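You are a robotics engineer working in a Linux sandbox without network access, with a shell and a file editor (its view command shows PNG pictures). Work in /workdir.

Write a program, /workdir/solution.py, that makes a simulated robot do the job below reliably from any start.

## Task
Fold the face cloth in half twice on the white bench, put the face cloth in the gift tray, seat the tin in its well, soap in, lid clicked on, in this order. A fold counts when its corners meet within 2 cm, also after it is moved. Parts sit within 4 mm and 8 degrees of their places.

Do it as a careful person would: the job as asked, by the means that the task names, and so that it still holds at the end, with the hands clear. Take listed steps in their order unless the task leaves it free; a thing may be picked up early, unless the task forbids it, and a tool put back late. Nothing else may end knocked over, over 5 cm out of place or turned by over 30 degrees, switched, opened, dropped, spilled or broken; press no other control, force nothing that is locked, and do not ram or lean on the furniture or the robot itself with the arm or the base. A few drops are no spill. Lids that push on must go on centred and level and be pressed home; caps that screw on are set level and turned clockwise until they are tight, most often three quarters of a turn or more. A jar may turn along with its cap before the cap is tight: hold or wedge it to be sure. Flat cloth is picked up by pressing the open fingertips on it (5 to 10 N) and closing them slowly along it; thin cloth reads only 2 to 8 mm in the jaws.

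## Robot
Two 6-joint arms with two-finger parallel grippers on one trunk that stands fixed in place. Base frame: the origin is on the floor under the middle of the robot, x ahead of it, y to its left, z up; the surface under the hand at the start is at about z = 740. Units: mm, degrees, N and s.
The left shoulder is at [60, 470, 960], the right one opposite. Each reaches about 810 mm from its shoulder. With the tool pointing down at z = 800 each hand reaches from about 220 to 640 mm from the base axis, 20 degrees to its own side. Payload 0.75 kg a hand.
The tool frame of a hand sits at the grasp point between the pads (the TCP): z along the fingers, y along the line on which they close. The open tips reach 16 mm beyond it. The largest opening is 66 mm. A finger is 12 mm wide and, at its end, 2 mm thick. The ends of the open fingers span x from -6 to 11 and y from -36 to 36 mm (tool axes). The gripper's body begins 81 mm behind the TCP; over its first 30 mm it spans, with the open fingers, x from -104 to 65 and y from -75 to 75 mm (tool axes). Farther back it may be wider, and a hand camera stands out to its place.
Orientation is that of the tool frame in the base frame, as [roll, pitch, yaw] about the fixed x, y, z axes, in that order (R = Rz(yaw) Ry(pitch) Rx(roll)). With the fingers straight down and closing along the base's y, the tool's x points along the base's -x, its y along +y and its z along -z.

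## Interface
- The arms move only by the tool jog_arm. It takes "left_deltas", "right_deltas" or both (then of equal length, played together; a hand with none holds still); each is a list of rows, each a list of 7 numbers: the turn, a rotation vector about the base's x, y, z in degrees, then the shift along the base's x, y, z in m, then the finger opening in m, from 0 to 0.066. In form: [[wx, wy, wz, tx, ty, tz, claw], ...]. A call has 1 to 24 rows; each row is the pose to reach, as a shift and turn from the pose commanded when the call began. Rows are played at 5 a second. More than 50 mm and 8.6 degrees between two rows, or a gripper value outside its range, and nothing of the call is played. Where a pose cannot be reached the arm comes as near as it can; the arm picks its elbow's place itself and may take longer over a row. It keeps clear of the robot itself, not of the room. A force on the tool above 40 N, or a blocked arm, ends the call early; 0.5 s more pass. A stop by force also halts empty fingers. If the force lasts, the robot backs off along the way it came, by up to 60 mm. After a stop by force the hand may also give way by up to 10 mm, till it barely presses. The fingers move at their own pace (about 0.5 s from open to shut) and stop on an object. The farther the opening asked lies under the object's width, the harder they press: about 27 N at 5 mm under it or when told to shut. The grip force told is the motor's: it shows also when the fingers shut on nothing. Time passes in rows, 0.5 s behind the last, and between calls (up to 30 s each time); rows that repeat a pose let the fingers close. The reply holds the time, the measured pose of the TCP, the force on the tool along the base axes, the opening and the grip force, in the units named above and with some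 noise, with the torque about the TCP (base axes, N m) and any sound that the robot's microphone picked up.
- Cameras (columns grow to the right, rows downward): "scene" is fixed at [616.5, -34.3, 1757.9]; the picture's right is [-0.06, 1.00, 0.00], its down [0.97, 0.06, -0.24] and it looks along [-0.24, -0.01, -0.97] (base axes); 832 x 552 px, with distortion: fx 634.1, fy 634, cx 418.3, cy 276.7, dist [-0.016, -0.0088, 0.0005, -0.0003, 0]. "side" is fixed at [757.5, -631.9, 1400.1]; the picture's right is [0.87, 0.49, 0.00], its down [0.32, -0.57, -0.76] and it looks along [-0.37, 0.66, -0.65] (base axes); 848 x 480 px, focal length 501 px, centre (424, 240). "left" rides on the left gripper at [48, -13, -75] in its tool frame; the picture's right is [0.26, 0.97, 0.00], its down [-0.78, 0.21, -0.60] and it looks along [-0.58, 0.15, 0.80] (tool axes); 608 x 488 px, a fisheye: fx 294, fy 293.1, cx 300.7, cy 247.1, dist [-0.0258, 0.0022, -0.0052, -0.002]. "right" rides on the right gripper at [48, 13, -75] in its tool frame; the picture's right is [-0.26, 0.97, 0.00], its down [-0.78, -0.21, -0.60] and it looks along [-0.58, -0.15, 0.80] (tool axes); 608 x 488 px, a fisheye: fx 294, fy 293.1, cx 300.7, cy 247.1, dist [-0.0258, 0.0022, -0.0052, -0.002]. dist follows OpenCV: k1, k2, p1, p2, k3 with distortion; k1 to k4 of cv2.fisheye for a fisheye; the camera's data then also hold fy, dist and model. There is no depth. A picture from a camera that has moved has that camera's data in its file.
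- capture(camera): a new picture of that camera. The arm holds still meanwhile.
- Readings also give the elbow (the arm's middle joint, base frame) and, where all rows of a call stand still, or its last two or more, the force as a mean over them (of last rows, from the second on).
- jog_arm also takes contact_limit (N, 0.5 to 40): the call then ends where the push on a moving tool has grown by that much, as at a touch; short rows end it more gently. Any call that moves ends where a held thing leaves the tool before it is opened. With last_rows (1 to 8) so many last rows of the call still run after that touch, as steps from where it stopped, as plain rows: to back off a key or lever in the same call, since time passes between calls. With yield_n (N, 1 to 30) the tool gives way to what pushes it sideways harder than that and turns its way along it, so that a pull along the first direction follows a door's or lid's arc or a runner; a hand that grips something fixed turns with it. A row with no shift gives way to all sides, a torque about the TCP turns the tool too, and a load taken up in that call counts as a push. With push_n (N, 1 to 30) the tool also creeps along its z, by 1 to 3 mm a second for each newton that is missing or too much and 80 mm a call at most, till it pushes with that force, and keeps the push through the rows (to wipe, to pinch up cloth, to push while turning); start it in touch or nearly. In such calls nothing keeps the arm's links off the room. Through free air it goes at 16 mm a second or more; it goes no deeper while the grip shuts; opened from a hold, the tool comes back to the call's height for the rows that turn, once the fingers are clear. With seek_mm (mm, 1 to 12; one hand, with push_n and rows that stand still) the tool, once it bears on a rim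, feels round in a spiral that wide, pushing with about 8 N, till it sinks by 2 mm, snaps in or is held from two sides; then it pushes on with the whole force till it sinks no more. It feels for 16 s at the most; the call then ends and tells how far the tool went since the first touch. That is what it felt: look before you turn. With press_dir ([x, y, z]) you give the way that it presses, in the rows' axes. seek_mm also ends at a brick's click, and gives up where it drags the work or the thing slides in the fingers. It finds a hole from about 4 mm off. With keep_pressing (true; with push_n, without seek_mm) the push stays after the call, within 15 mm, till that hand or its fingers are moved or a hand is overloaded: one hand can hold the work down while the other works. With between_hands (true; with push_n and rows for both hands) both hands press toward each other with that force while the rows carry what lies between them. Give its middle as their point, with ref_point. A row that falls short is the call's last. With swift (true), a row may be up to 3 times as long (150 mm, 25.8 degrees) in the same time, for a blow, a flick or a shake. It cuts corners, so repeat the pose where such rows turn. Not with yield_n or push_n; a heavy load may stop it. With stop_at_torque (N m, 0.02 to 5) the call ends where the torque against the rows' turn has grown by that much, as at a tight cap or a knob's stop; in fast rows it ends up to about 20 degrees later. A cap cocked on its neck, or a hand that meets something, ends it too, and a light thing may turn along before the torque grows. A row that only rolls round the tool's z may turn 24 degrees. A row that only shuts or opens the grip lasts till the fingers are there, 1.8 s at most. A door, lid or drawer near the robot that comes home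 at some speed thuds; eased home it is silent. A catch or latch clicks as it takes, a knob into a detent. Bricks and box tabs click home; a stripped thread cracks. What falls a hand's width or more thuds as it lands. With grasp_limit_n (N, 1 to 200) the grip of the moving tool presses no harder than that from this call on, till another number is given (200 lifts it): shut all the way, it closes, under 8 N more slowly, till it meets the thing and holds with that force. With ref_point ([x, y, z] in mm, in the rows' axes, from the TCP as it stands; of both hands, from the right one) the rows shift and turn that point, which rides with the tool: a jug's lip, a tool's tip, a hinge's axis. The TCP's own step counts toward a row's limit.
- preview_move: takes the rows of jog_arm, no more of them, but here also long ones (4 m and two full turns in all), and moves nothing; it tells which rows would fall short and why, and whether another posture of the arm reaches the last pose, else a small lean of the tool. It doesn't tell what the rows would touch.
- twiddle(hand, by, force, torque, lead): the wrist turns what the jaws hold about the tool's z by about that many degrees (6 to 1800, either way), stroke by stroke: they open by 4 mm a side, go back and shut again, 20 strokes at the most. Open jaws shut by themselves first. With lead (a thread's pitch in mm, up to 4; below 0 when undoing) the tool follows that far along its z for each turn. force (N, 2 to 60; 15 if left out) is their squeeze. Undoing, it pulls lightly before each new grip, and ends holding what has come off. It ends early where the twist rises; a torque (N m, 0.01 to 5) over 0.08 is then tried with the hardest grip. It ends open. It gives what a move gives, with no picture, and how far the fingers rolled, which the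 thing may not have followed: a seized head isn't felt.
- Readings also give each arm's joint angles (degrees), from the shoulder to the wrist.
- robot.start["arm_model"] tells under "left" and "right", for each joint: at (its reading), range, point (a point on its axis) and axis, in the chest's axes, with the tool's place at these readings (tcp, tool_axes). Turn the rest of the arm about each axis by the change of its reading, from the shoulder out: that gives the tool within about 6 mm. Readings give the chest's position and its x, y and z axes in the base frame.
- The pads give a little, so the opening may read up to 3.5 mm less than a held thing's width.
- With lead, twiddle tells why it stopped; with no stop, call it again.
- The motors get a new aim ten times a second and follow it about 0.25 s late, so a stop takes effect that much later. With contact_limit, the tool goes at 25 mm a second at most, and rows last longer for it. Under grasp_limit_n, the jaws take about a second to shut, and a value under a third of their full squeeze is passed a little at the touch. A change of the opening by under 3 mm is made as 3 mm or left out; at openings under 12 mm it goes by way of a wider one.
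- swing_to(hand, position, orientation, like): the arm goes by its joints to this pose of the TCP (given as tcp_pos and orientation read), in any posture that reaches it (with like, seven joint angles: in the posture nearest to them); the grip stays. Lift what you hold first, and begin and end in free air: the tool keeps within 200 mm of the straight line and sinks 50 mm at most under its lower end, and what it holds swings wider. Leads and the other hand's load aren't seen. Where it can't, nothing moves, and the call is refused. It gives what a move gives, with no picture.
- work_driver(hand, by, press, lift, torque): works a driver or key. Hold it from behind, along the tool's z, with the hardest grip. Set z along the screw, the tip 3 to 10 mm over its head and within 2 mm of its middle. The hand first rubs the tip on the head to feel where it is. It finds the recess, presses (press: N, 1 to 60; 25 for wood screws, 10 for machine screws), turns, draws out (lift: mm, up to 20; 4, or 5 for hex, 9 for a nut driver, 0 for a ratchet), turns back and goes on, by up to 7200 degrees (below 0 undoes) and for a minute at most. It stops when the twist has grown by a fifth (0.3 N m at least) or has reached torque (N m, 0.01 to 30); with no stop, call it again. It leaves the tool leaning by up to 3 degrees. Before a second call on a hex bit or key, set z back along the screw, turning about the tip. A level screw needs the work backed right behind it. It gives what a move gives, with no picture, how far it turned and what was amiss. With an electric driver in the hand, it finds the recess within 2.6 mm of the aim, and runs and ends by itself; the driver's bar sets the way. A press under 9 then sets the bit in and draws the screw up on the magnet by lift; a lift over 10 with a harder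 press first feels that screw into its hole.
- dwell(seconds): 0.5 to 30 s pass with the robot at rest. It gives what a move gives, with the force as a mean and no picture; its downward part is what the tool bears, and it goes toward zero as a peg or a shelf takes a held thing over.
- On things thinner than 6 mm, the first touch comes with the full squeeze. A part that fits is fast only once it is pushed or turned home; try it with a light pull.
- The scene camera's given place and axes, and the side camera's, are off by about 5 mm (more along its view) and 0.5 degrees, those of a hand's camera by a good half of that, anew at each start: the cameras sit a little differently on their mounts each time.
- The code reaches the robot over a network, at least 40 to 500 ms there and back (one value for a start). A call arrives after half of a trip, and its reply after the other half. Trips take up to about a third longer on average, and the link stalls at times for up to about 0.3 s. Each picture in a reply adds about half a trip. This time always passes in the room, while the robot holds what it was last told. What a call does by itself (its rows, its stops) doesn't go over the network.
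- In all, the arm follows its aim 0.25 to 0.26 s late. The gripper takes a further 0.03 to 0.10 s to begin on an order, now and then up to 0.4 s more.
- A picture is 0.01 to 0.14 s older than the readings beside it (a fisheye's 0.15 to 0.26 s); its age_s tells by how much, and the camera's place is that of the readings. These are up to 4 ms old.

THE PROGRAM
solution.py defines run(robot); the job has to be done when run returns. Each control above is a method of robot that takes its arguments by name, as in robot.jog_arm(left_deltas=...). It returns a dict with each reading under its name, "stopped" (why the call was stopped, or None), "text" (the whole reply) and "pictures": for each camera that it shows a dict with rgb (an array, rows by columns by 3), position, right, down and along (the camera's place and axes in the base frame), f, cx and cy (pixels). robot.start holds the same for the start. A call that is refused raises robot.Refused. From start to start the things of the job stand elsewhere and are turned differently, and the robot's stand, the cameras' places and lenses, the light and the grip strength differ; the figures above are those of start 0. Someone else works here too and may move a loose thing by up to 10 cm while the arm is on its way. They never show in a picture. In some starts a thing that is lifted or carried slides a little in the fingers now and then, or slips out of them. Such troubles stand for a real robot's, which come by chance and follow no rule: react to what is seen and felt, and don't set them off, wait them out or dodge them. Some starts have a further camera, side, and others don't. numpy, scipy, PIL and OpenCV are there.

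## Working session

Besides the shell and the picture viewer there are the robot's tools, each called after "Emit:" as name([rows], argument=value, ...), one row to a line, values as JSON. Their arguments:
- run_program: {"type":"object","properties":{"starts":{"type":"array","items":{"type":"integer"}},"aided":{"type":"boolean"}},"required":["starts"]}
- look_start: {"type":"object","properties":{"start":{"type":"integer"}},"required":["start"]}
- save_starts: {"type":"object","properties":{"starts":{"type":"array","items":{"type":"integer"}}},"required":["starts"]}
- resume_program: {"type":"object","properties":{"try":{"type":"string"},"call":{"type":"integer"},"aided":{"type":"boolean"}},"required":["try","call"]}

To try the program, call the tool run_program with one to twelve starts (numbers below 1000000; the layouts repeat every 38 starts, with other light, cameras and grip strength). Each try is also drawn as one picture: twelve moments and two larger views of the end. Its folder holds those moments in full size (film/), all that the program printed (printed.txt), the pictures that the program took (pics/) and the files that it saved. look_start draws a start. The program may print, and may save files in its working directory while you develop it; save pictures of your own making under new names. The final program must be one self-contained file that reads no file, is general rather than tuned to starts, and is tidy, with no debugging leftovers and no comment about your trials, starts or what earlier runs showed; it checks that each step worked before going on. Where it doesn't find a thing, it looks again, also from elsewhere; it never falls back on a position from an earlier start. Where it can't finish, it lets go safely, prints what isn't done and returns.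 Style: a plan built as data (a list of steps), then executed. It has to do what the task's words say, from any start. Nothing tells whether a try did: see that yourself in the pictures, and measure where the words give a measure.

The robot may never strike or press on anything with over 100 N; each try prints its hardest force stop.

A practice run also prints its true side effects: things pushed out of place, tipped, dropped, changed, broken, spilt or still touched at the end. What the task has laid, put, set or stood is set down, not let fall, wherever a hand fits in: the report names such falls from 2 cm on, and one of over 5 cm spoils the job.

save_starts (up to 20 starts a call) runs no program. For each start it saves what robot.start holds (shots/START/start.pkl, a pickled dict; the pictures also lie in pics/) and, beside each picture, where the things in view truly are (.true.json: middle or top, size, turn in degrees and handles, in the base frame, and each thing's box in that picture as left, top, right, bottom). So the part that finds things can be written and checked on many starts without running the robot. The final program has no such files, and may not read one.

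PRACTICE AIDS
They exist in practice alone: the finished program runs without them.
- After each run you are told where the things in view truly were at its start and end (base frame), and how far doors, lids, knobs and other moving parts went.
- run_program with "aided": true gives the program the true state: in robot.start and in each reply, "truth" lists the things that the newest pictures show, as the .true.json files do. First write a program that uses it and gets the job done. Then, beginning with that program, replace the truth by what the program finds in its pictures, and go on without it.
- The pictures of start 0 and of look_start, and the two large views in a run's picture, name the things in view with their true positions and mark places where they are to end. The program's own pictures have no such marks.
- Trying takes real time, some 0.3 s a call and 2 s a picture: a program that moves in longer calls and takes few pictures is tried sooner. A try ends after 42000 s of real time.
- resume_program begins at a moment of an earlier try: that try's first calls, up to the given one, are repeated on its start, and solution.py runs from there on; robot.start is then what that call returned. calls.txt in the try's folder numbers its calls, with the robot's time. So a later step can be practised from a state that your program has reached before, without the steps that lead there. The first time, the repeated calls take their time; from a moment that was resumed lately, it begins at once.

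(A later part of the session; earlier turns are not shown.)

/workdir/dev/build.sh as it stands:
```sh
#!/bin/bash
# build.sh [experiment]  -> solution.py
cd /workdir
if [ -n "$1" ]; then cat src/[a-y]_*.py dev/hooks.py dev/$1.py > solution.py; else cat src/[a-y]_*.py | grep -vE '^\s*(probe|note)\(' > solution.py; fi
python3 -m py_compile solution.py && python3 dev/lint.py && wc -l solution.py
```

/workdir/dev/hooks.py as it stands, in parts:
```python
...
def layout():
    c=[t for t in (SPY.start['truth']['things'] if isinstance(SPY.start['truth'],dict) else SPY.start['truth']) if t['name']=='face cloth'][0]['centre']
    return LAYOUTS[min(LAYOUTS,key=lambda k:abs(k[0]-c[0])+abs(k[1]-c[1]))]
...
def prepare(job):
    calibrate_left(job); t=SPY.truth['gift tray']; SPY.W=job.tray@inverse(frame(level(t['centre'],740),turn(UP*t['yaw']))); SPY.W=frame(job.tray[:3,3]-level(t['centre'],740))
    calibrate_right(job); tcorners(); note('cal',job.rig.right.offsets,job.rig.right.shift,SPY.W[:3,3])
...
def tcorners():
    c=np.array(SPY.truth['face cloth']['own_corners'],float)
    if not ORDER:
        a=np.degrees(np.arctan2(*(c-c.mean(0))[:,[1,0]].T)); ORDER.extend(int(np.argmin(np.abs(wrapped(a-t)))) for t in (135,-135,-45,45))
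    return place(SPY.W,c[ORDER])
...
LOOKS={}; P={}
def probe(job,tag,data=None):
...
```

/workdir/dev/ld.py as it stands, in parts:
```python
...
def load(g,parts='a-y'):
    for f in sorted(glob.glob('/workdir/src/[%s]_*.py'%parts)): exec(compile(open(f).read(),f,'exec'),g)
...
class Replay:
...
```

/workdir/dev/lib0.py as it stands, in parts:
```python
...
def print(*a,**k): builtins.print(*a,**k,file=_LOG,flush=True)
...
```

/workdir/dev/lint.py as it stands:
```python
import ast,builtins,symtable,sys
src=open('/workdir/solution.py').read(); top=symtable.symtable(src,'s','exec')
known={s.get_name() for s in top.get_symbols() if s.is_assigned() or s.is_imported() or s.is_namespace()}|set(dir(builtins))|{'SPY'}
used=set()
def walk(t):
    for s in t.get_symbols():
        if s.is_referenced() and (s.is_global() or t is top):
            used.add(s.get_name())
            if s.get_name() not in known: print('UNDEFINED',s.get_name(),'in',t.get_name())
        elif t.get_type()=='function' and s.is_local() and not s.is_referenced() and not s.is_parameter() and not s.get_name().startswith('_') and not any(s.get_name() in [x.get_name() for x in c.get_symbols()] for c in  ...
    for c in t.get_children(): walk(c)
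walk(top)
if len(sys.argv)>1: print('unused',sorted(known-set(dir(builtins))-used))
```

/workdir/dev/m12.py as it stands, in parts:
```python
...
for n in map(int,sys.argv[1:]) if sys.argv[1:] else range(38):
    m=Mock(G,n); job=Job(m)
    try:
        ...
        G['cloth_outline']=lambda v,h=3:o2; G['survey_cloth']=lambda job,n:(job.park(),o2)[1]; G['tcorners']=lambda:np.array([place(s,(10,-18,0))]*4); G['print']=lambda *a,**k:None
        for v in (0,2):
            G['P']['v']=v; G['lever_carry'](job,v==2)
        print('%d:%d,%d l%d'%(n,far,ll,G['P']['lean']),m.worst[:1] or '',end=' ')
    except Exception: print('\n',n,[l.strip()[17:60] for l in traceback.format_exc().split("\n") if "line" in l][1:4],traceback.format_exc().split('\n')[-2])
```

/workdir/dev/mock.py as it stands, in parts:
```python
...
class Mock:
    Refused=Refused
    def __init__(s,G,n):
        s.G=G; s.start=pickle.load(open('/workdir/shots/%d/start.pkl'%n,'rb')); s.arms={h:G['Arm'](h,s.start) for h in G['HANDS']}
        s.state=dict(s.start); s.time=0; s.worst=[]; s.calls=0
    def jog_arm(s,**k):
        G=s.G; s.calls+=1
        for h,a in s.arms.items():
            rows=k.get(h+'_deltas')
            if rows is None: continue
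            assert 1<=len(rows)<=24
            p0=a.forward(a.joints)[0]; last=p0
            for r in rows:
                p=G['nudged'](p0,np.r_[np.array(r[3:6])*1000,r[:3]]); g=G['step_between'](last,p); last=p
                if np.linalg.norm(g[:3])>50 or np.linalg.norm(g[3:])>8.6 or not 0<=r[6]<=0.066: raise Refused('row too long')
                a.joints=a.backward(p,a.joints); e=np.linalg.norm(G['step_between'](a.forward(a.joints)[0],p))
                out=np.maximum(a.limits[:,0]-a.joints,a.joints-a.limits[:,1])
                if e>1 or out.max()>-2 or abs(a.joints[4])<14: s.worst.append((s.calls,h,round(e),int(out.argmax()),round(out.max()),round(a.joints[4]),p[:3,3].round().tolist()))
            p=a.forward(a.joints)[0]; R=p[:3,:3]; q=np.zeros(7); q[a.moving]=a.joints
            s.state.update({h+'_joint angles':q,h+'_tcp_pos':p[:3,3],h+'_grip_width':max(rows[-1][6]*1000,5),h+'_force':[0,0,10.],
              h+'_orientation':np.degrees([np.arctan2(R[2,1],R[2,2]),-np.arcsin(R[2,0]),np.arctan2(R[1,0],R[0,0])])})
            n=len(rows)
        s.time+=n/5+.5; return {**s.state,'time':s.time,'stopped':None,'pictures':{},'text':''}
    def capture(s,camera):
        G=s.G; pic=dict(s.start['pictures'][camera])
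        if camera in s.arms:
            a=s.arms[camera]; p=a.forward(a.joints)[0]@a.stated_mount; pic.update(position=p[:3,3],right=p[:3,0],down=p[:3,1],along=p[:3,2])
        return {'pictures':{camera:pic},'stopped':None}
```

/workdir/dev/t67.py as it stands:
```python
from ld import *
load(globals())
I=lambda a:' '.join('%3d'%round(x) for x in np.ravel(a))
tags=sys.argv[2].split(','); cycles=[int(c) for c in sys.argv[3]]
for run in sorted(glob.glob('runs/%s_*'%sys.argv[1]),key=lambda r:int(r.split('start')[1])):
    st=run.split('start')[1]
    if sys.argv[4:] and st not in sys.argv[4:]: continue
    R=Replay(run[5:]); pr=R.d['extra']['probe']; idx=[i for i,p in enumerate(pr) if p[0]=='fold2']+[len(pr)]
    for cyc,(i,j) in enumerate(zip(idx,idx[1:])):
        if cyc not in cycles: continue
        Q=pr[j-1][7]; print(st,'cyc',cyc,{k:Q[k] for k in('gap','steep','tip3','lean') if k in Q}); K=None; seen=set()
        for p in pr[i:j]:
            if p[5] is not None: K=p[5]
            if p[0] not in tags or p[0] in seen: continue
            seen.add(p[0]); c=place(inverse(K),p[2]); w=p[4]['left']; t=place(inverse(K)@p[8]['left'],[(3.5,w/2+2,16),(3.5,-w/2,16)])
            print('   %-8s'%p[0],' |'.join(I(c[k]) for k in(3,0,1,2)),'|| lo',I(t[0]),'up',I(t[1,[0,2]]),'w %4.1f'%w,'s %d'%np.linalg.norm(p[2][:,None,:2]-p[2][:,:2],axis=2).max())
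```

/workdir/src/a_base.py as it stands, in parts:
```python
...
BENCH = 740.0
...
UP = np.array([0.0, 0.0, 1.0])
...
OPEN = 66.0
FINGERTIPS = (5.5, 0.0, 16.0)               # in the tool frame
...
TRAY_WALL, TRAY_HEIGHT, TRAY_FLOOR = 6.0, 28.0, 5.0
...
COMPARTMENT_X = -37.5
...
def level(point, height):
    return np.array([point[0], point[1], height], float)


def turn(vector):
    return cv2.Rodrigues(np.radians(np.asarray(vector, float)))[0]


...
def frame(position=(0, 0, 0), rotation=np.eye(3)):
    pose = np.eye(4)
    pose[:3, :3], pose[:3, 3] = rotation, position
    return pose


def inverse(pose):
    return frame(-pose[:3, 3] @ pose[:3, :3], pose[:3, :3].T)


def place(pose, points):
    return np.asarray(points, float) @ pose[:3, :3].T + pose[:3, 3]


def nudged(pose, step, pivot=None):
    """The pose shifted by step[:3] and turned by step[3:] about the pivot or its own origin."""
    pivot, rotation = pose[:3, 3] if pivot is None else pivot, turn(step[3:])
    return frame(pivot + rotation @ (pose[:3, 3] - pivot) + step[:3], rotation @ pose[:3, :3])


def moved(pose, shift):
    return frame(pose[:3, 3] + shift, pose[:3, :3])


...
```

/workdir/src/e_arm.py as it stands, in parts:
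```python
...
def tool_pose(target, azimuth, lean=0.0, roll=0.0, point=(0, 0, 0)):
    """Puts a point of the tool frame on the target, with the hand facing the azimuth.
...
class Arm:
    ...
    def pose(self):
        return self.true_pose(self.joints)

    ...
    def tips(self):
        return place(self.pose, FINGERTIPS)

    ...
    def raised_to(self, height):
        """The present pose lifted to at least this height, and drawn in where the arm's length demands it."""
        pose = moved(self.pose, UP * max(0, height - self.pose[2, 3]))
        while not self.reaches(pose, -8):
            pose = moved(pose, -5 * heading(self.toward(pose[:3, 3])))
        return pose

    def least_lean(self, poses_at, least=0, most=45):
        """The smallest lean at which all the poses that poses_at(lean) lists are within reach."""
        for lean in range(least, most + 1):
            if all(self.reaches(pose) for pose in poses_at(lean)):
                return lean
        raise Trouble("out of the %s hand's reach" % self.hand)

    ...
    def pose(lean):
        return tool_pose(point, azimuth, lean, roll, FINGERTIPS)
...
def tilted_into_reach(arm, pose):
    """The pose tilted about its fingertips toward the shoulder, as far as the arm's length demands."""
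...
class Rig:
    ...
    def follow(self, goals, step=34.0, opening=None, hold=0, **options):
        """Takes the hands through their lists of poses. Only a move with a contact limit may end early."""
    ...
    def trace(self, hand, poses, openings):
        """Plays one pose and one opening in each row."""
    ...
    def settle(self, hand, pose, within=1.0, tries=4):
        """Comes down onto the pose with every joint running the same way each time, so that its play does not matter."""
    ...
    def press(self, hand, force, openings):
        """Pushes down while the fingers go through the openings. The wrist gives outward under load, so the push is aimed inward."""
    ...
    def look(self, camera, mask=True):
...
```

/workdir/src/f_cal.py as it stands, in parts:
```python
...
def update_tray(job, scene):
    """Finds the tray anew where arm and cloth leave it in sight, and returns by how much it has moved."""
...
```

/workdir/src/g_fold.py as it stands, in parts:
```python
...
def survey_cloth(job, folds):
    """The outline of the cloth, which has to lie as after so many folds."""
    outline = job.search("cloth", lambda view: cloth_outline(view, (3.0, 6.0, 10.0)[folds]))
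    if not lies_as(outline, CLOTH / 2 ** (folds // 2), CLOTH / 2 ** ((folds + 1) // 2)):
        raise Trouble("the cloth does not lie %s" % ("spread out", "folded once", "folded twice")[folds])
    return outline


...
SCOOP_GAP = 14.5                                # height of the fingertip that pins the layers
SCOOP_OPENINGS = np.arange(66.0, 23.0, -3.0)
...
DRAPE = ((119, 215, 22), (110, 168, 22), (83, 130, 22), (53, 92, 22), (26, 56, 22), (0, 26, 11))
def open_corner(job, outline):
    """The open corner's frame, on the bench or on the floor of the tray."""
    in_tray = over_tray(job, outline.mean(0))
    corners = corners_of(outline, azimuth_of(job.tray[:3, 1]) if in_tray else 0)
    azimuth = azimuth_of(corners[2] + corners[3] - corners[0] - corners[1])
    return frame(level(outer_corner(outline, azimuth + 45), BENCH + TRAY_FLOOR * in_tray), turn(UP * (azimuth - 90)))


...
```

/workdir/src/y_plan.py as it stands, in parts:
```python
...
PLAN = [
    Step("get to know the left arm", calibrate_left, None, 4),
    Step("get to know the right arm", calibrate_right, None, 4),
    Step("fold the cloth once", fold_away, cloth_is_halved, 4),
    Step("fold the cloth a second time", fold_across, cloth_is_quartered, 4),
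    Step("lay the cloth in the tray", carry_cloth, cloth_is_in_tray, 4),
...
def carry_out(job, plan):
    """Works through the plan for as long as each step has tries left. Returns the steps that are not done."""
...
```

```bash
cd /workdir && python3 dev/t68.py 043 v,b,dz,lean; python3 dev/t67.py 043 fold2,push3,raise3,under3,pinch3,lift3,down3,carried 0 176 177 185 186
```

```text
['v', 'b', 'dz', 'lean'] |st|lo z touch,down,open|w|before c3 c0 c1 (xy rel c2)|dx 3 0 1|dy 3 0 1|mean|z|spread
  0   1   5   0|186.2|  5  34  25| 10  10|-14 -21 -17 -14 -15 -15| -4   2   2| -2   3   1| -3 -10|  3   4  16  21| 25  29
  0   4   4   0|176.0|  3  38  31|  6   6| -9   1 -14   6 -13  -2| -3  -3  -2|  4  -2   1| 17   9|  3   9  15  30| 15  17
  0   7   2   0|177.2|  1  35  27|  9   9| -6 -13 -11  -7 -15 -11|  7   0   2|  4  -6  -2|  5  -8|  3   5  19  28| 18  18
  0   8   3   0|185.0|  2  45  34|  9   9|  1   5  -7   3  -7   0| 20   6   4|  2  -2  -4| 19   8|  3   3   8  20|  9  25
  0   9   1   0|178.1|  0  39  30|  4   4| -4   7 -15   9 -11   0|  0  -4  -1|  2  -5  -2|  6  -2|  3   5  12  24| 17  19
  0   9   1   2|180.2|  0  39  29|  7   6| -8   0 -15  -4 -15  -8|-89 -90 -89|102 101 101| 38 -17|  3   7  13  24| 17 143
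  0   9   3   2|184.1|  2  38  32|  5   5| -3   2 -12  -1 -12  -5| -2  -5  -2|  0   2   0|  6  -1|  3   6  13  26| 13  17
  0  10   1  12|187.1|  1  41  35|  4   4| -2  -5 -11   0 -13  -8|  0  -3  -1|  3 -16  -3|  8  -8|  3   9  15  21| 15  21
  0  10   3   0|183.2|  2  41  34|  4   4| -3  -1 -15  -4 -15  -7|  1   0   1|  2   0   0|  3  -4|  3   8  14  26| 17  16
  0  11   3   0|179.0|  2  46  31|  9   9|  6   8  -3   7  -7   1|  6  -2   2| -3  -7  -4| 10  -4|  3   7  13  21| 15  19
  0  15   2   0|182.0|  1  38  29|  5   5|  2   9  -2  12 -13   2| -2  -6  -3| -3  -7  -6| 12  -4|  3   8  11  23| 17  19
  0  18   4   6|181.1|  3  48  32| 11  11| 15  -2   4  -5  -6 -14|  0   3   3| -1  -3  -5| 11   2|  3   3   3  23| 24  24
  1   3   4   0|176.1|  3  38  31|  4   4|-12   4 -17   2 -15  -3| -2  -5  -5|  2   3   3|  4   2|  3   7  13  36| 17  23
  1   5   3   0|186.0|  2  50  35|  8   8| -5   1  -8   6 -11   0| -6  -2  -2|-14 -12  -9| 10  -2|  3   9  15  21| 11  16
  1   9   3   3|184.2|  2  40  31|  4   4| -5   2 -17   1 -14  -5|  0  -2   0| -1  -6  -1|  6  -3|  3   5  12  27| 17  20
  1  10   2   2|180.0|  1  39  29|  2   2| -4   4 -10   3 -12  -4| -7  -5  -3| -4  -7  -3| 10   3|  5   9  14  24| 13  17
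  1  10   2  12|187.2|  1  41  33|  6   6| -2  -2 -14 -16 -13 -11| -4  -3  -1|  2  11   1|  8  -7|  3   5  12  18| 21  17
  1  11   2   0|178.2|  1  40  31|  3   3| -4   9 -19   5 -12  -2|  1   0  -1|  2  -4  -1|  7  -2|  3   4  12  23| 19  19
  1  13   3   0|183.0|  2  39  31|  3   3|  6   8  -2   6  -9  -3| -4  -7  -2| -9 -11  -8| 15  -3|  3   9  13  22| 19  16
  1  15   3   0|179.1|  2  44  34|  9   9| 12   5  -5   0  -5  -3|  5   0   3|  1  -8  -3| -1 -10|  3   3   9  21| 19  26
  1  16   3   0|182.1|  2  39  32|  2   2|  0   6  -8   5 -16  -4| -2  -6  -2|  0  -3   1| 11  -1|  3   6  10  24| 19  18
  1  18   2   0|177.0|  1  49  36|  8   8|  7  10   4  11 -13   1|-10 -11  -2|-13 -15 -10| 19  -7|  3  11  14  23| 22  17
  1  18   3   0|185.1|  2  43  35| 12  12| 20   8  -1   1  -3  -3|  0   1   3|  0   6   1|-21 -21|  3   3   9  23| 25  22
  1  18   4   6|181.2|  3  35  24| 10  10| 16  -1   9  -6   0 -18| -1  -1  -3| -8   3   4| 19 -12|  3   3   3  23| 24  18
  2   1   3   0|186.1|  1  46  33| 10  10|-10 -13  -9  -7 -12 -10| -5  -9  -4| -7  -6  -4|-15   0|  3   9  17  22| 16  25
  2   5   1   3|180.1|  0  38  29|  7   7|-11   0 -15  -4 -15  -7|  3   0   1| -1  -1  -2| -2  -5|  3   7  13  21| 17  17
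  2   6   2  11|187.0|  1  38  31|  6   6| -4   2  -8   6 -10  -2|  2  -3  -3| -7  -5  -4| 32  -4|  3   8  14  21| 10  15
  2   6   5   0|176.2|  3  38  30|  7   7|-14   7 -22   6 -20   1| -3  -5  -2| -6  -9  -4|  5  -3|  3   5  13  34| 23  27
  2   8   2   0|178.0|  0  39  29|  4   4|  1  14  -9  15  -8   6| -4  -5  -3| -7  -6  -6|  7   0|  3   6  12  25| 18  17
  2   9   3   3|184.0|  2  39  28|  4   4|  0   8  -7   7 -10  -1| -3  -5  -2| -6  -8  -4| 13   1|  3   7  13  22| 13  13
  2  11   2   0|177.1|  1  50  35|  9   9| -3  -3  -7  -4 -15  -9| -3  -4   0|-10  -3  -2|  8  -8|  5  12  17  23| 17  18
  2  11   3   0|183.1|  2  40  33|  4   3|  2  -1  -9  -5 -11 -11| -5  -6  -4|  0   1   4|  7  -3|  3   7  12  23| 16  17
  2  14   3   0|182.2|  1  40  31|  2   2| -2   6 -14   2 -18  -3| -1  -1   0| -2   2  -3|  6 -14|  3   6  11  23| 18  19
  2  17   4   6|181.0|  3  49  36|  9   9|  7   2   2   1 -11  -4|  8   2   4| -5  -6  -9| 30   6|  3   6   5  22| 19  24
  2  18   3   0|179.2|  2  37  24| 12  12| 17   4  -6  -8  -3  -6| -2  -1   0|  0  -1   2|  2  -3|  3   3  10  21| 26  26
  2  18   3   0|185.2|  2  36  26|  9   9| 21   6   1   7   0  -2| -1   4   4|  6  -2  -2| 13 -19| 11   3  14  31| 22  23
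176 cyc 0 {'lean': 0}
   fold2      4   1   3 | -1   5   9 |  0  -3  15 | 13  -1  23 || lo -473 -60 216 up -421 216 w 50.5 s 14
   push3     13   3   3 |  8   8   8 |  5  -1  15 | 15   1  23 || lo   9 -14   3 up  65  42 w 66.0 s 10
   raise3    36 -13  15 | 24  -3  41 | 25  -8  55 | 40  -3  57 || lo  31 -27  21 up  73  74 w 66.0 s 16
   under3    44  -1  30 | 49   5  55 | 45  -5  67 | 69  -5  67 || lo  42 -17  33 up  84  87 w 66.0 s 25
   pinch3    44  -7  40 | 40  -2  45 | 39 -19  48 | 77 -15  66 || lo  46 -20  35 up  51  41 w  6.0 s 39
   lift3     48 -24  66 | 44 -19  71 | 42 -37  73 |100 -52  79 || lo  50 -38  60 up  54  67 w  5.8 s 65
   down3     33  -7  43 | 30  -1  48 | 28 -18  50 | 53 -12  65 || lo  34 -19  38 up  39  43 w  5.8 s 26
   carried   17  12   3 | 12  11   9 | 13   5  15 | 28   7  30 || lo -22 -21 119 up  15 145 w 43.5 s 17
177 cyc 0 {'lean': 0}
   fold2     19   2   3 | 16   2   9 |  0  -8  11 | 13  -9  23 || lo -500 -51 218 up -448 218 w 50.5 s 21
   push3     36   3   3 | 33   4  10 | 29  -4  12 | 22  -5  34 || lo  30 -11   1 up  84  42 w 66.0 s 15
   raise3    59 -19  14 | 52  -9  39 | 46 -20  30 | 44 -13  66 || lo  55 -31  16 up  97  69 w 66.0 s 15
   under3    57  -6  38 | 63  -8  56 | 42 -12  58 | 60 -21  81 || lo  60 -21  27 up 102  81 w 66.0 s 20
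   pinch3    58 -10  46 | 53 -13  52 | 30 -24  64 | 42 -28  63 || lo  61 -18  36 up  67  44 w  7.7 s 30
   lift3     58 -28  70 | 54 -31  76 | 31 -41  87 | 43 -46  87 || lo  63 -36  61 up  68  69 w  7.7 s 30
   down3     42 -15  59 | 38 -19  66 | 17 -32  81 | 28 -33  77 || lo  45 -23  49 up  52  57 w  7.7 s 30
   carried   22  -6   3 | 18  -7  11 | 10 -12  14 | 25  -3  23 || lo -23 -22 112 up  15 138 w 44.5 s 17
185 cyc 0 {'lean': 0}
   fold2      8   9   3 |  0   7   8 |  0   4  14 |  7   4  23 || lo -466 -139 215 up -414 215 w 49.9 s 8
   push3     10  10   3 |  5   9   8 |  3   6  14 |  9   6  23 || lo   7 -13   2 up  63  41 w 66.0 s 7
   raise3    27 -13  18 | 23 -10  25 | 16  -9  52 | 30  -4  64 || lo  39 -30  18 up  81  71 w 65.9 s 14
   under3    38  10  37 | 35   4  57 | 37   1  68 | 50   2  76 || lo  48 -19  33 up  89  87 w 65.9 s 15
   pinch3    35   7  35 | 25   1  47 | 24  -2  53 | 30  -1  57 || lo  47 -22  30 up  53  39 w  8.8 s 14
   lift3     40  -9  62 | 31 -13  73 | 29 -17  80 | 34 -15  84 || lo  53 -37  58 up  59  67 w  8.8 s 13
   down3     21   1  44 | 15   0  63 | 14  -4  70 | 20  -1  73 || lo  36 -23  45 up  43  53 w  8.8 s 8
   carried   35  14   3 | 14   8   3 | 12   4   8 | 15   7  20 || lo -23 -22 113 up  15 139 w 43.7 s 25
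186 cyc 0 {'lean': 0}
   fold2      5   0   3 |  2   4   9 | -1  -2  15 | 10  -1  22 || lo -496 -53 219 up -444 219 w 50.1 s 11
   push3     18   2   3 | 14   6  10 |  8  -1  14 | 16   1  23 || lo  15 -14   1 up  70  42 w 66.0 s 10
   raise3    50 -17  12 | 32  -6  31 | 27  -6  48 | 41   0  55 || lo  42 -29  17 up  84  70 w 66.0 s 26
   under3    53  -8  22 | 44   0  49 | 41  -3  65 | 57  -2  68 || lo  47 -20  28 up  89  82 w 66.0 s 16
   pinch3    45  -2  42 | 38  -2  49 | 31  -7  58 | 39  -3  57 || lo  48 -19  38 up  54  46 w  8.5 s 15
   lift3     48 -20  65 | 40 -20  73 | 33 -24  81 | 41 -20  81 || lo  51 -37  61 up  57  70 w  8.5 s 15
   down3     30  -4  54 | 23  -5  62 | 17  -9  71 | 25  -5  70 || lo  33 -21  50 up  40  58 w  8.5 s 14
   carried    8  -7   3 |  9  -1   9 |  6  -4  15 | 19   5  21 || lo -24 -22 112 up  14 138 w 44.5 s 16
```

```bash
cd /workdir
cat > dev/t88.py <<'E'
from ld import *
load(globals())
I=lambda a:' '.join('%5.1f'%x for x in np.ravel(a))
tags=['fold2','touch3','under3','pinch3','lift3','hang3','down3','open3','carried']; A=[];L=[]
for r in sys.argv[1:]:
  for run in sorted(glob.glob('runs/%s_*'%r),key=lambda r:int(r.split('start')[1])):
    R=Replay(run[5:]); pr=R.d['extra'].get('probe',[]); g={}; K=None
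    for p in pr:
        if p[0] in tags and p[5] is not None: K=p[5]
        if p[0] in tags and p[0] not in g:
            w=p[4]['left']; T=inverse(K)@p[8]['left']
            g[p[0]]=(place(inverse(K),p[2]),place(T,FINGERTIPS),w,place(inverse(p[8]['left']),p[2]))
    if all(t in g for t in tags): A.append([g[t][0] for t in tags]); L.append(([g[t][1] for t in tags],[g[t][2] for t in tags],[g[t][3] for t in tags]))
A=np.array(A); print(len(A)); tips=np.array([l[0] for l in L]); W=np.array([l[1] for l in L]); TL=np.array([l[2] for l in L])
np.savez('/tmp/carry.npz',A=A,tips=tips,W=W,TL=TL)
for i,t in enumerate(tags):
    rel=A[:,i]-tips[:,i,None]*(2<=i<=7)*[1,1,0]
    print('%-8s'%t,'tips',I(np.median(tips[:,i],0)),'sd',I(tips[:,i].std(0)),'w %.1f'%np.median(W[:,i]))
    for k in(3,0,1,2): print('     c%d'%k,I(np.median(rel[:,k],0)),' sd',I(rel[:,k].std(0)),' | vs c2 delta',I(((A[:,i,k]-A[:,i,2])-(A[:,0,k]-A[:,0,2])).mean(0)[:2]),'sd',I(((A[:,i,k]-A[:,i,2])-(A[:,0,k]-A[:,0,2])).std(0)[:2]),'| tool',I(np.median(TL[:,i,k],0)))
E
python3 dev/t88.py 041 042
```

```text
24
fold2    tips -447.9 -96.6 218.5 sd  29.1  25.2   1.7 w 50.0
     c3  17.6   4.1   3.0  sd   7.0   2.5   0.0  | vs c2 delta   0.0   0.0 sd   0.0   0.0 | tool -98.7 -463.0 228.7
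     c0   9.5   3.1   9.0  sd   7.7   2.7   1.3  | vs c2 delta   0.0   0.0 sd   0.0   0.0 | tool -97.1 -454.5 223.0
     c1  -1.2  -2.7  12.0  sd   1.8   5.9   2.6  | vs c2 delta   0.0   0.0 sd   0.0   0.0 | tool -90.9 -446.6 219.8
     c2   8.2  -2.1  21.5  sd   3.4   6.0   1.5  | vs c2 delta   0.0   0.0 sd   0.0   0.0 | tool -92.0 -457.5 210.0
touch3   tips  31.7 -22.5   9.6 sd   7.0   1.6   1.1 w 66.0
     c3  19.3   4.2   3.0  sd   8.0   2.4   0.0  | vs c2 delta  -3.0  -1.0 sd   0.9   1.5 | tool -22.2  18.2  20.3
     c0  12.0   4.0  10.0  sd   8.7   2.4   1.6  | vs c2 delta  -2.6  -0.8 sd   0.9   1.3 | tool -21.7  23.5  12.0
     c1   4.5  -2.2  12.5  sd   4.5   5.6   4.0  | vs c2 delta   0.6  -0.7 sd   3.4   1.5 | tool -17.3  27.6  10.3
     c2  12.5  -0.7  27.0  sd   4.2   5.1   1.8  | vs c2 delta   0.0   0.0 sd   0.0   0.0 | tool -18.6  16.2  -3.7
under3   tips  50.4 -23.7   9.6 sd   8.0   0.9   1.2 w 23.6
     c3 -15.0  23.1   3.0  sd   5.3   3.1   1.0  | vs c2 delta  -3.1  -4.3 sd   7.0   3.8 | tool -17.8  16.1  14.9
     c0 -17.7  25.5  11.5  sd   3.5   4.1   5.8  | vs c2 delta   0.7  -3.3 sd   5.0   4.1 | tool -20.4  13.0   5.6
     c1 -17.7  19.4  11.5  sd   4.8   5.6   7.2  | vs c2 delta   9.2  -2.6 sd  10.5   2.5 | tool -15.1  12.8   8.7
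     c2 -17.9  22.6  52.0  sd   5.7   5.3   8.9  | vs c2 delta   0.0   0.0 sd   0.0   0.0 | tool -20.0  -9.5 -26.3
pinch3   tips  52.3 -23.8  12.5 sd   8.0   0.9   1.9 w 12.7
     c3  -7.8  23.4   7.0  sd   4.3   3.3   2.3  | vs c2 delta   4.4  -4.1 sd   7.3   3.9 | tool -18.0   9.6  16.0
     c0 -13.6  25.3  16.5  sd   3.2   4.2   6.7  | vs c2 delta   6.9  -3.3 sd   6.7   4.3 | tool -20.1   7.7   6.3
     c1 -13.6  19.4  15.5  sd   5.3   5.4   7.8  | vs c2 delta  15.6  -2.7 sd   8.9   2.6 | tool -15.2   7.4   8.6
     c2 -21.3  22.5  52.5  sd   3.7   5.1   7.4  | vs c2 delta   0.0   0.0 sd   0.0   0.0 | tool -19.7  -6.0 -26.1
lift3    tips  67.6 -45.1  50.7 sd   7.8   1.3   2.0 w 11.9
     c3  -6.2  23.1  41.5  sd   4.1   3.3   3.5  | vs c2 delta  20.0  -4.8 sd   9.2   4.1 | tool -17.2   9.7  16.0
     c0 -14.4  24.9  50.5  sd   4.3   4.1   5.4  | vs c2 delta  18.9  -3.5 sd  10.1   4.1 | tool -19.8   7.8   6.3
     c1 -14.6  20.0  51.0  sd   7.3   5.4   5.9  | vs c2 delta  27.4  -2.6 sd  11.3   2.6 | tool -15.4   7.4   7.0
     c2 -33.9  22.2  81.0  sd   5.1   5.0   7.1  | vs c2 delta   0.0   0.0 sd   0.0   0.0 | tool -19.6  -4.6 -27.6
hang3    tips 140.8 -107.2 219.0 sd   7.8   1.5   1.1 w 11.9
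     c3  -5.1  23.2 211.0  sd   3.9   3.7   3.2  | vs c2 delta  20.4  -4.4 sd   9.1   4.1 | tool -17.3  10.0  16.9
     c0 -13.6  24.3 218.5  sd   4.3   4.7   5.3  | vs c2 delta  19.1  -3.4 sd  10.1   4.1 | tool -19.2   8.7   6.3
     c1 -14.9  19.7 218.0  sd   7.2   6.0   5.7  | vs c2 delta  27.8  -2.3 sd  11.3   2.4 | tool -14.7   7.7   7.4
     c2 -33.8  22.4 248.5  sd   5.0   5.4   7.4  | vs c2 delta   0.0   0.0 sd   0.0   0.0 | tool -19.2  -5.1 -26.8
down3    tips  52.2 -26.5  36.4 sd   7.5   1.3   2.4 w 11.6
     c3  -7.7  23.0  28.0  sd   3.4   3.3   2.5  | vs c2 delta  14.1  -4.4 sd   8.0   4.2 | tool -17.0  12.3  17.6
     c0 -14.2  24.6  38.0  sd   3.3   4.0   6.3  | vs c2 delta  14.2  -3.2 sd   8.5   4.3 | tool -20.0   8.3   6.6
     c1 -15.3  18.6  40.0  sd   6.8   5.1   6.5  | vs c2 delta  23.1  -2.2 sd  10.5   3.0 | tool -14.0   6.9   7.5
     c2 -28.7  22.3  72.5  sd   3.8   5.6   7.1  | vs c2 delta   0.0   0.0 sd   0.0   0.0 | tool -19.6  -4.8 -27.0
open3    tips  52.2 -26.1  36.4 sd   7.5   1.2   2.4 w 65.9
     c3 -25.4  24.6   9.5  sd   5.7   5.4   4.7  | vs c2 delta   2.6  -5.5 sd   9.6   4.5 | tool -17.5  37.0  17.2
     c0 -30.6  26.6  20.5  sd   3.0   3.4   6.8  | vs c2 delta   7.3  -4.2 sd   6.2   3.7 | tool -21.3  32.5   6.6
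     c1 -33.0  19.8  22.0  sd   5.9   5.8   6.1  | vs c2 delta  14.5  -4.2 sd  10.3   2.4 | tool -14.9  32.4   6.9
     c2 -38.6  24.2  52.5  sd   5.6   6.1   6.9  | vs c2 delta   0.0   0.0 sd   0.0   0.0 | tool -21.3  15.7 -20.1
carried  tips  52.3 -25.0 130.3 sd   7.6   1.4   2.7 w 65.9
     c3  11.7  -6.0   3.0  sd  12.7   8.4   0.0  | vs c2 delta  -3.6 -10.4 sd   6.9   6.2 | tool  -8.1 121.4  74.7
     c0   2.7  -0.7   7.0  sd  12.0   5.4   2.9  | vs c2 delta  -6.4  -6.1 sd   5.1   3.2 | tool -14.4 124.6  65.4
     c1   1.2  -4.8  11.5  sd   5.6   7.9   3.8  | vs c2 delta   0.7  -3.8 sd   1.7   1.5 | tool  -9.0 124.2  62.1
     c2   9.8  -0.9  21.0  sd   6.1   8.2   2.4  | vs c2 delta   0.0   0.0 sd   0.0   0.0 | tool -13.3 111.9  59.4
```

```bash
cd /workdir && cat dev/t50.py; cat dev/x13.py; grep -n "def squeeze" -A28 dev/g_fold_028.py; grep -n "def carry_cloth" -A60 dev/g_fold_028.py; grep -n "^P\b\|^P=" -A3 dev/g_fold_028.py
```

```text
from ld import *
load(globals())
I=lambda a:' '.join('%3d'%round(x) for x in np.ravel(a))
rows=[]; hand=sys.argv[2] if len(sys.argv)>2 else 'right'
for run in sorted(glob.glob('runs/%s_*'%sys.argv[1])):
  R=Replay(run[5:]); pr=R.d['extra'].get('probe',[])
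  idx=[i for i,p in enumerate(pr) if p[0]=='fold2']
  for cyc,i in enumerate(idx):
    g={p[0]:p for p in pr[i:i+6]}
    if 'carried' not in g: continue
    rot=turn(UP*g['touch3'][5]); a=g['fold2'][2]@rot
    if np.ptp(a[:,:2],axis=0).max()>45: continue
    def rel(t): b=g[t][2]@rot; return (b-b[2])-(a-a[2])
    d=rel('carried'); tp=g['touch3'][3][hand]@rot; tq=g['pinch3'][3][hand]@rot
    sp=lambda t:np.linalg.norm(g[t][2][:,None,:2]-g[t][2][:,:2],axis=2).max()
    rows.append((g['fold2'][7]['variant'],cyc,'%2s'%run.split('start')[1],I((a[3]-tp)[:2]),I((a.mean(0)-tp)[:2]),I([tp[2]-740,tq[2]-740]),I((tq-tp)[:2]),'%4.1f %4.1f'%tuple(g[t][4][hand] for t in('pinch3','down3')),I(d[3,:2]),I(d[0,:2]),I(d[1,:2]),I(g['carried'][2][[3,0,1,2],2]-740),I([sp('fold2'),sp('carried')])))
print('v cyc st|c3-tip|mean-tip|z touch,pinch|drift|w|d c3|d c0|d c1 (rel c2; along diag, left)|z 3012|spread')
for r in sorted(rows): print(*r,sep='|')
LOOKS.update(touch3=['left'],lift3=['left'],carried=['left'],s1=['left'],s2=['left'],pat=['left'])
STARTS=[0,2,3,4,5,9,12,13,16,21,26,31]
def strokes(job):
    rig,arm=job.rig,job.rig.left
    C=job.tray@frame((COMPARTMENT_X,0,TRAY_FLOOR),turn(UP*45)); C=frame(level(tcorners().mean(0),745),C[:3,:3])@frame(rotation=turn(UP*-45)); az=azimuth_of(C[:3,0])+45
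    at=lambda p:reaching(arm,place(C,p),az)
    for tag,k in(('s1',[1,0,2]),('s2',[0,1,2])):
        pts=[np.array(p)[k] for p in((105,24,60),(105,24,19),(30,24,17),(25,24,70))]
        rig.follow({'left':[at(pts[0])]},opening=0); rig.follow({'left':[at(p) for p in pts[1:]]},step=10,hold=1); probe(job,tag,az+180)
    rig.follow({'left':[at((20,20,40)),at((20,20,18))]},step=10); rig.press('left',4,[0]*8); rig.follow({'left':[at((20,20,70))]},step=10,hold=1); probe(job,'pat',az+180)
def experiment(job):
    n=layout(); v=STARTS.index(n)%2; P.update(lay=v,variant=v,side1=10,back2=38); prepare(job)
    for step in PLAN[2:]:
        if not carry_out(job,step): print('FAILED',step.name); return job.let_go_safely()
        if step.action is carry_cloth: strokes(job)
191:def squeeze_corner(job):
192-    """The left hand squeezes all four layers together at the open corner. Returns its pose and the corner's frame."""
193-    rig, arm = job.rig, job.rig.left
194-    outline = job.survey_cloth(10.0)
195-    update_tray(job, job.scene)
196-    corners = corners_of(outline, P["phi"])
197-    probe(job, "fold2", corners)
198-    inward = azimuth_of(corners[1] - corners[3])
199-    corner = outer_corner(outline, inward + 180)
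200-    grip = straddle(arm, corner, inward)
201-    rig.follow({"left": [tilted_into_reach(arm, moved(grip, UP * 110)), moved(grip, UP * 55)]}, step=40, opening=OPEN)
202-    for _ in range(3):
203-        rig.settle("left", moved(grip, UP * 34), within=1.5, tries=3)
204-        outline = cloth_outline(rig.look("left"), 10.0)
205-        if outline is None or np.linalg.norm(outer_corner(outline, inward + 180) - corner) > 25:
206-            raise Trouble("the cloth has moved")
207-        corner, before = outer_corner(outline, inward + 180), corner
208-        probe(job, "hover3", (corner, before))
209-        grip = straddle(arm, corner, inward)
210-        if np.linalg.norm(corner - before) < 3:
211-            break
212-    rig.follow({"left": [moved(grip, UP * 1)]}, step=5, hold=1)
213-    for _ in range(4):
214-        height = arm.pose[2, 3]
215-        rig.press("left", P["push3"], [OPEN] * 3)
216-        if height - arm.pose[2, 3] < 1.5:
217-            break
218-    probe(job, "touch3", inward + 180)
219-    rig.press("left", P["push3"], [OPEN, 60, 55, 50, 45, 40, 34, 29, 24, 12, 0])
229:def carry_cloth(job):
230-    """Lifts the folded cloth by its open corner and lays it into the tray's compartment."""
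231-    rig, arm = job.rig, job.rig.left
232-    grip, corner = squeeze_corner(job)
233-    hold = inverse(corner) @ grip
234-    lift = [tilted_into_reach(arm, corner @ frame((back, 0, height)) @ hold) for back, height in ((10, 50), (15, 200))]
235-    rig.follow({"left": lift[:1]}, step=15, hold=1)
236-    probe(job, "lift3")
237-    job.way_down = {"left": laying(arm, corner, hold)}
238-    rig.follow({"left": lift[1:]}, step=15)
239-    for _ in range(4):
240-        place_in_tray = job.tray @ frame((COMPARTMENT_X, 0, TRAY_FLOOR), turn(UP * 45)) @ frame((-106, 0, 0))
241-        path = laying(arm, place_in_tray, hold)
242-        rig.follow({"left": [arm.raised_to(path[0][2, 3]), path[0]]}, step=22, hold=2)
243-        probe(job, "over3")
244-        if update_tray(job, rig.look("scene")) > 8:
245-            continue
246-        rig.follow({"left": path[1:]}, step=15, hold=2)
247-        probe(job, "down3", azimuth_of(place_in_tray[:3, 0]) + 180)
248-        if update_tray(job, rig.look("scene")) < 12:
249-            break
250-    else:
251-        raise Trouble("the tray keeps moving")
252-    job.way_down = {}
253-    rig.press("left", 3, [15, 24, 32, 41, 49, 58, OPEN, OPEN])
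254-    probe(job, "open3")
255-    rig.follow({"left": [moved(arm.pose, UP * 30), tilted_into_reach(arm, moved(arm.pose, UP * 100))]}, step=15)
256-    probe(job, "carried", azimuth_of(place_in_tray[:3, 0]) + 180)
5:P = dict(op1=40, out1=7, roll1=3, back1=35, low1=14, rel1=26, sweep1=5, side1=9, wide1=10, op2=50, out2=8, roll2=6, gx2=71, back2=40, shift2=-4, low2=22, rel2=30, sweep2=5,
6-         phi=0, d3=25, push3=3, skew3=0, lean3=0, lay=0)
7-CLOTH, LAYER = 302.0, 4.5
8-ARC = ((136, 94), (96, 87), (60, 68), (32, 41), (12, 16), (0, 0))   # how far short of its goal and above it a hem travels
```

```bash
cd /workdir && python3 dev/t50.py 025 right; python3 dev/t50.py 026 left;  python3 dev/t50.py 028 left; sed -n 170,190p dev/g_fold_028.py; sed -n 219,228p dev/g_fold_028.py
```

```text
v cyc st|c3-tip|mean-tip|z touch,pinch|drift|w|d c3|d c0|d c1 (rel c2; along diag, left)|z 3012|spread
0|0| 0| 23   1| 23  -1|  1   0|  0   0|45.5  7.8|  0  -5|  1 -14|  1  -4|  3  20  22  30| 12  11
0|0| 5| 19  -1| 22   0|  3   1|  0  15| 9.0  8.5| -9  -1| -3  -6| -5  -1|  3  17  20  33| 12  13
0|0|31| 23  -6| 25  -1| -2  -2| -2 -10| 8.6  8.3| -9   0| -4  -2| -6  -2|  3   7  10  23| 13  13
0|1|12| 23   1| 27   0|  1   1| -1  -4|39.1  9.1| -1   4|  1   4|  1   4|  7  23  27  32| 13  17
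0|1|15| 17   0| 27   0|  4   5|  3   4| 8.4  8.3| -4   0|  0  -1| -1  -1|  3  20  27  29| 16  19
0|1|33| 18  -4| 26  -1|  0   0| -1  -1| 9.2  9.0| -6  -8| -4  -4| -5  -2|  3  11  19  31| 19  22
0|2| 5| 10   8| 23  -1|  2   1|  0  12|10.8 10.5| -3   2| -2  -1| -1   1|  3  18  25  34| 22  25
1|0| 2| 29  -4| 32  -1|  3   3| -3   1|10.1  9.9| -7  -4| -4   1| -4   6|  3   7   9  18| 11  21
1|0|13| 26  -5| 32  -1|  4   4| -3   7|12.2 11.4| -9 -15| -1 -17|-10  10|  3  18   6  17| 17  38
1|0|33| 29  -3| 31  -2|  4   4| -3   6|11.3 11.1|-11   3| -4   7| -4   8|  3   7  11  18| 13  19
1|1| 0| 36   1| 36  -1|  0   0| -1  -6|34.3  9.9| -2   5|  2   7| -4   7|  3  14  14  25| 11  13
1|1|26| 27  -6| 34   0|  6   5| -2   9|12.7 12.4| -2 -11|  0  -6| -2  -7| 10  14  10  26| 15  24
1|2|12| 32   2| 37   0|  1   1| -2  -7|13.3 12.5| -1  15|  1   9|  2   6|  3  18  24  22| 17  28
1|2|13| 27  -8| 35   0|  0   0| -1 -15|11.2 10.5| -3  -2| -4   1|  1   1|  9  30   3  29| 25  28
1|2|17| 27  10| 36  -2|  2   3| -2   0|13.2 12.6| -5  -7| -4  -2| -2  -1|  5  14  20  18| 28  24
2|0| 9| 39  -4| 42   0|  8   8|  0   1|13.8 13.4|-112 -33|  1  -4|  0  -1|  2   9  13  21| 14 128
2|0|15| 32   0| 38  -1| 12  12| -1   0|14.8 13.2| -6   1| -3   4| -1   1|  3  13  19  22| 12  16
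2|0|21| 35  -4| 40  -1|  6   6| -1   5|13.4 13.0|-116 -43| -3   2| -3  -3|  3   9  18  27| 16 135
2|1| 2| 34 -10| 40  -1|  6   5| -2   3|14.5 14.3| -4   3| -1   2|  1   5|  3   8  11  20| 21  25
2|1| 5| 35   0| 43   0|  4   1| -4  -1|15.2 14.5| -6  11|  0  -1|  1   2|  7  16  20  32| 13  22
2|1|17| 31   7| 38   2|  8   6| -3  -6|14.4 14.1| -3  13|  2   9|  2   8| 12  20  27  20| 15  28
2|2| 0| 42   2| 43  -1|  6   5| -2  -7|15.1 14.6| -7 -16| -3 -10| -1  -3| 10  29  35  46| 13  17
2|2|15| 30   0| 42  -1|  4   4| -3   1|11.1 10.6| -5 -10| -3   3| -3   4|  7  26  33  40| 19  28
2|2|31| 30  -7| 41  -1|  3   2| -1   8|15.5 15.1| -6   0| -2   6| -3  10| 14  21  17  33| 20  28
3|0|12| 25  -2| 25   0|  5   4| -8   6| 8.7  8.7| -7   7| -3   3| -5   1|  3  18  26  34| 14  13
3|0|17| 22  -3| 24  -1|  2   2| -5   1| 8.1  7.8| -8  11| -3   1| -4   3|  3  11  17  25|  9  15
3|0|26| 23  -2| 24   0|  4   2| -9   5| 8.9  8.4|-12 -12| -7 -10| -5  -6|  3   4   6  18| 12  15
3|1|13| 15 -14| 23   0|  0   0| -9  -2| 9.4  9.2| -5   2| -4   1| -8 -24| 10  26   3  29| 38  25
3|1|31| 20  -4| 27   0| -3  -3| -6   0| 8.6  8.6| -9  -8| -4 -10| -3  -5|  3   7   8  22| 13  20
3|2| 2| 12  -8| 21   0|  2   2| -9   3| 8.8  8.6| -8   0| -5  -1| -6  -4|  4  11  12  28| 25  23
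3|2|26| 18 -13| 26  -1| -1   0| -6   0| 8.9  8.9| -3   0| -2   1| -1   1| 18  22  18  31| 24  25
3|2|33| 16  -9| 26  -1|  0   0| -6   0| 9.0  8.8| -4   5| -2   3|  0   0|  3   9  15  27| 22  21
v cyc st|c3-tip|mean-tip|z touch,pinch|drift|w|d c3|d c0|d c1 (rel c2; along diag, left)|z 3012|spread
v cyc st|c3-tip|mean-tip|z touch,pinch|drift|w|d c3|d c0|d c1 (rel c2; along diag, left)|z 3012|spread
        stations = ((0, 0),)
    probe(job, "down2")
    rig.grip(["right"], P["rel2"])
    rig.follow({"right": [reaching(arm, corner + offset + across * P["sweep2"] + UP * 25, azimuth),
                          reaching(arm, corner + offset + UP * 90 - across * 40, azimuth)]}, step=20)


def straddle(arm, corner, inward):
    """The pose whose open fingertips stand on the bench on either side of a corner, facing about that way."""
    choices = [(skew, lean, roll) for skew in (0, 5, 10, 15, 20, 25) for lean in range(0, 35, 2) for roll in (0, -1.5, -3)
               if skew >= P["skew3"] and lean >= P["lean3"]]
    for skew, lean, roll in sorted(choices, key=lambda each: 1.5 * each[0] + each[1] - 3 * each[2]):
        point = level(corner + heading(inward - skew) * (P["d3"] + 0.25 * lean), BENCH)
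        pose = tool_pose(point, inward + skew, lean, -roll, FINGERTIPS)
        if arm.reaches(pose, -8):
            note("straddle", skew, lean, roll)
            P["chosen"] = (skew, lean, roll)
            return pose
    raise Trouble("the cloth's open corner is out of reach")


    rig.press("left", P["push3"], [OPEN, 60, 55, 50, 45, 40, 34, 29, 24, 12, 0])
    probe(job, "pinch3")
    return grip, frame(level(corner, BENCH), turn(UP * inward))


def laying(arm, corner, hold):
    """The poses that let the hanging cloth down and draw it out, until its open corner has come to this frame."""
    return [tilted_into_reach(arm, corner @ frame((back, 0, height)) @ hold) for back, height in LAYING[P["lay"]]]
```

```bash
cd /workdir
cat > dev/x25.py <<'E'
LOOKS.update(touch3=['left'],under3=['left'],pinch3=['left'],down3=['left'],open3=['left'],carried=['left'])
D_IN_TRAY=frame((COMPARTMENT_X-70,-70,TRAY_FLOOR),turn(UP*45))
def dscoop(D,lean):
    rolls = -np.degrees(np.arcsin(SCOOP_GAP / (SCOOP_OPENINGS + 2)))
    return [D @ tool_pose((P['pin'], 0, SCOOP_GAP), 90, lean, roll, np.add(FINGERTIPS, (0, -opening / 2, 0))) for opening, roll in zip(SCOOP_OPENINGS, rolls)]
def ddrape(arm,D,lean):
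    grip=dscoop(D,lean)[-1]
    steps=[np.r_[D[:3,0]*back+UP*height,-D[:3,1]*flatter] for back,height,flatter in DRAPE]
    return [tilted_into_reach(arm,nudged(grip,step,place(grip,FINGERTIPS))) for step in steps]
def CARRY(job,to_tray):
    rig,arm=job.rig,job.rig.left
    outline=survey_cloth(job,2); update_tray(job,job.scene); K=open_corner(job,outline); c=tcorners()
    D=frame(level(c[3],BENCH),K[:3,:3]@turn(UP*-45)); q=place(inverse(D),c)
    D=moved(D,D[:3,1]*np.clip(q[:3,1].mean()/2,-4,4))
    probe(job,'fold2',D)
    inset=max(0,P['pin']-66.5-(min(q[:,0].min(),0)-8)); P['inset']=inset
    lean=arm.least_lean(lambda lean:[moved(dscoop(D,lean)[end],UP*30) for end in(0,-1)]); P['lean']=lean
    scoop=dscoop(D,lean); inside=nudged(scoop[0],np.r_[UP*3,D[:3,1]*-8],place(scoop[0],np.add(FINGERTIPS,(0,OPEN/2,0)))); outside=moved(inside,D[:3,0]*-inset)
    rig.follow({"left":[tilted_into_reach(arm,moved(outside,UP*110)),moved(outside,UP*50)]},step=40,opening=66,grasp_limit_n=200)
    rig.settle("left",moved(outside,UP*21),within=2,tries=2)
    rig.follow({"left":[outside,outside,inside,scoop[0]]},step=5,hold=1)
    for _ in range(4):
        height=arm.pose[2,3]; rig.press("left",4,[arm.opening]*3)
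        if height-arm.pose[2,3]<1.5: break
    probe(job,'touch3')
    rig.trace("left",[moved(pose,UP*(arm.pose[2,3]-scoop[0][2,3])) for pose in scoop],SCOOP_OPENINGS); probe(job,'under3')
    rig.grip(["left"],0,3); probe(job,'pinch3')
    way=ddrape(arm,D,lean); goal=D
    rig.follow({'left':way[:-3:-1]},step=15,hold=1); probe(job,'lift3',D)
    if arm.width<6.5:
        print('weak%.0f'%arm.width,end=' '); path=way[-1:]
    else:
        rig.follow({'left':way[-3::-1]},step=18,hold=3); probe(job,'hang3',D); path=way
        if to_tray:
            for _ in range(4):
                goal=job.tray@D_IN_TRAY; path=ddrape(arm,goal,lean)
                rig.follow({'left':[arm.raised_to(path[0][2,3]),path[0]]},step=22,hold=2)
                if update_tray(job,rig.look('scene'))<8: break
        path=path[1:]
    rig.follow({'left':path},step=15,hold=2); probe(job,'down3',goal)
    rig.grip(["left"],OPEN,3); probe(job,'open3',goal)
    rig.follow({"left":[moved(arm.pose,UP*30-goal[:3,0]*20),tilted_into_reach(arm,moved(arm.pose,UP*100-goal[:3,0]*25))]},step=15)
    probe(job,'carried',goal)
def experiment(job):
    prepare(job)
    left=carry_out(job,PLAN[2:4])
    if left: return print('FAILED',left[0].name)
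    for cyc in range(3):
        P['pin']=(56,49,63)[(layout()+cyc)%3]; CARRY(job,cyc==2)
E
dev/build.sh x25 && sed -i "s/        for v in (0,2):/        G['P']['pin']=56\n        for v in (0,2):/; s/G\['lever_carry'\]/G['CARRY']/; s/print('%d:%d,%d l%d'%(n,far,ll,G\['P'\]\['lean'\]),m.worst\[:1\] or '',end=' ')/print('%d:l%d'%(n,G['P']['lean']),[w[3:6] for w in m.worst[::max(1,len(m.worst)\/\/2)]][:2] or '',end=' ')/; s/max(rows\[-1\]\[6\]\*1000,5)/max(rows[-1][6]*1000,12)/" dev/m12.py && sed -i "s/max(rows\[-1\]\[6\]\*1000,5)/max(rows[-1][6]*1000,s.least)/; s/^    Refused=Refused/    Refused=Refused; least=5/" dev/mock.py && sed -i "s/m=Mock(G,n); job/m=Mock(G,n); m.least=12; job/" dev/m12.py && time python3 dev/m12.py
```

```text
1824 solution.py
0:l5  1:l19 [(1, -49, 12), (5, 67, 23)] 2:l0  3:l5  4:l0  5:l10  6:l10 [(1, -44, 13), (1, -42, 12)] 7:l16 [(1, -46, 14), (1, -42, 10)] 8:l9 [(1, -47, 12), (3, -5, 14)] 9:l0  10:l10 [(1, -46, 13), (1, -43, 10)] 11:l8 [(1, -51, 12), (1, -47, 9)] 12:l0  13:l0  14:l4  15:l0  16:l6  17:l18 [(1, -49, 14), (5, 72, 22)] 18:l13 [(1, -40, 13), (1, -39, 14)] 19:l10 [(1, -50, 13), (1, -47, 9)] 20:l3 [(1, -49, 14), (1, -44, -5)] 21:l0  22:l2  23:l8 [(1, -50, 13), (1, -49, 12)] 24:l4  25:l9 [(1, -48, 13), (1, -46, 12)] 26:l0  27:l8 [(1, -54, 13), (1, -50, 9)] 28:l2  29:l12 [(1, -46, 14), (1, -44, 13)] 30:l0  31:l0  32:l2  33:l0  34:l8  35:l13 [(1, -43, 14), (1, -42, 13)] 36:l9 [(1, -49, 14), (1, -46, 10)] 37:l25 [(1, -42, 12), (5, 54, 16)] 
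real	0m36.270s
user	0m34.928s
sys	0m1.460s
```

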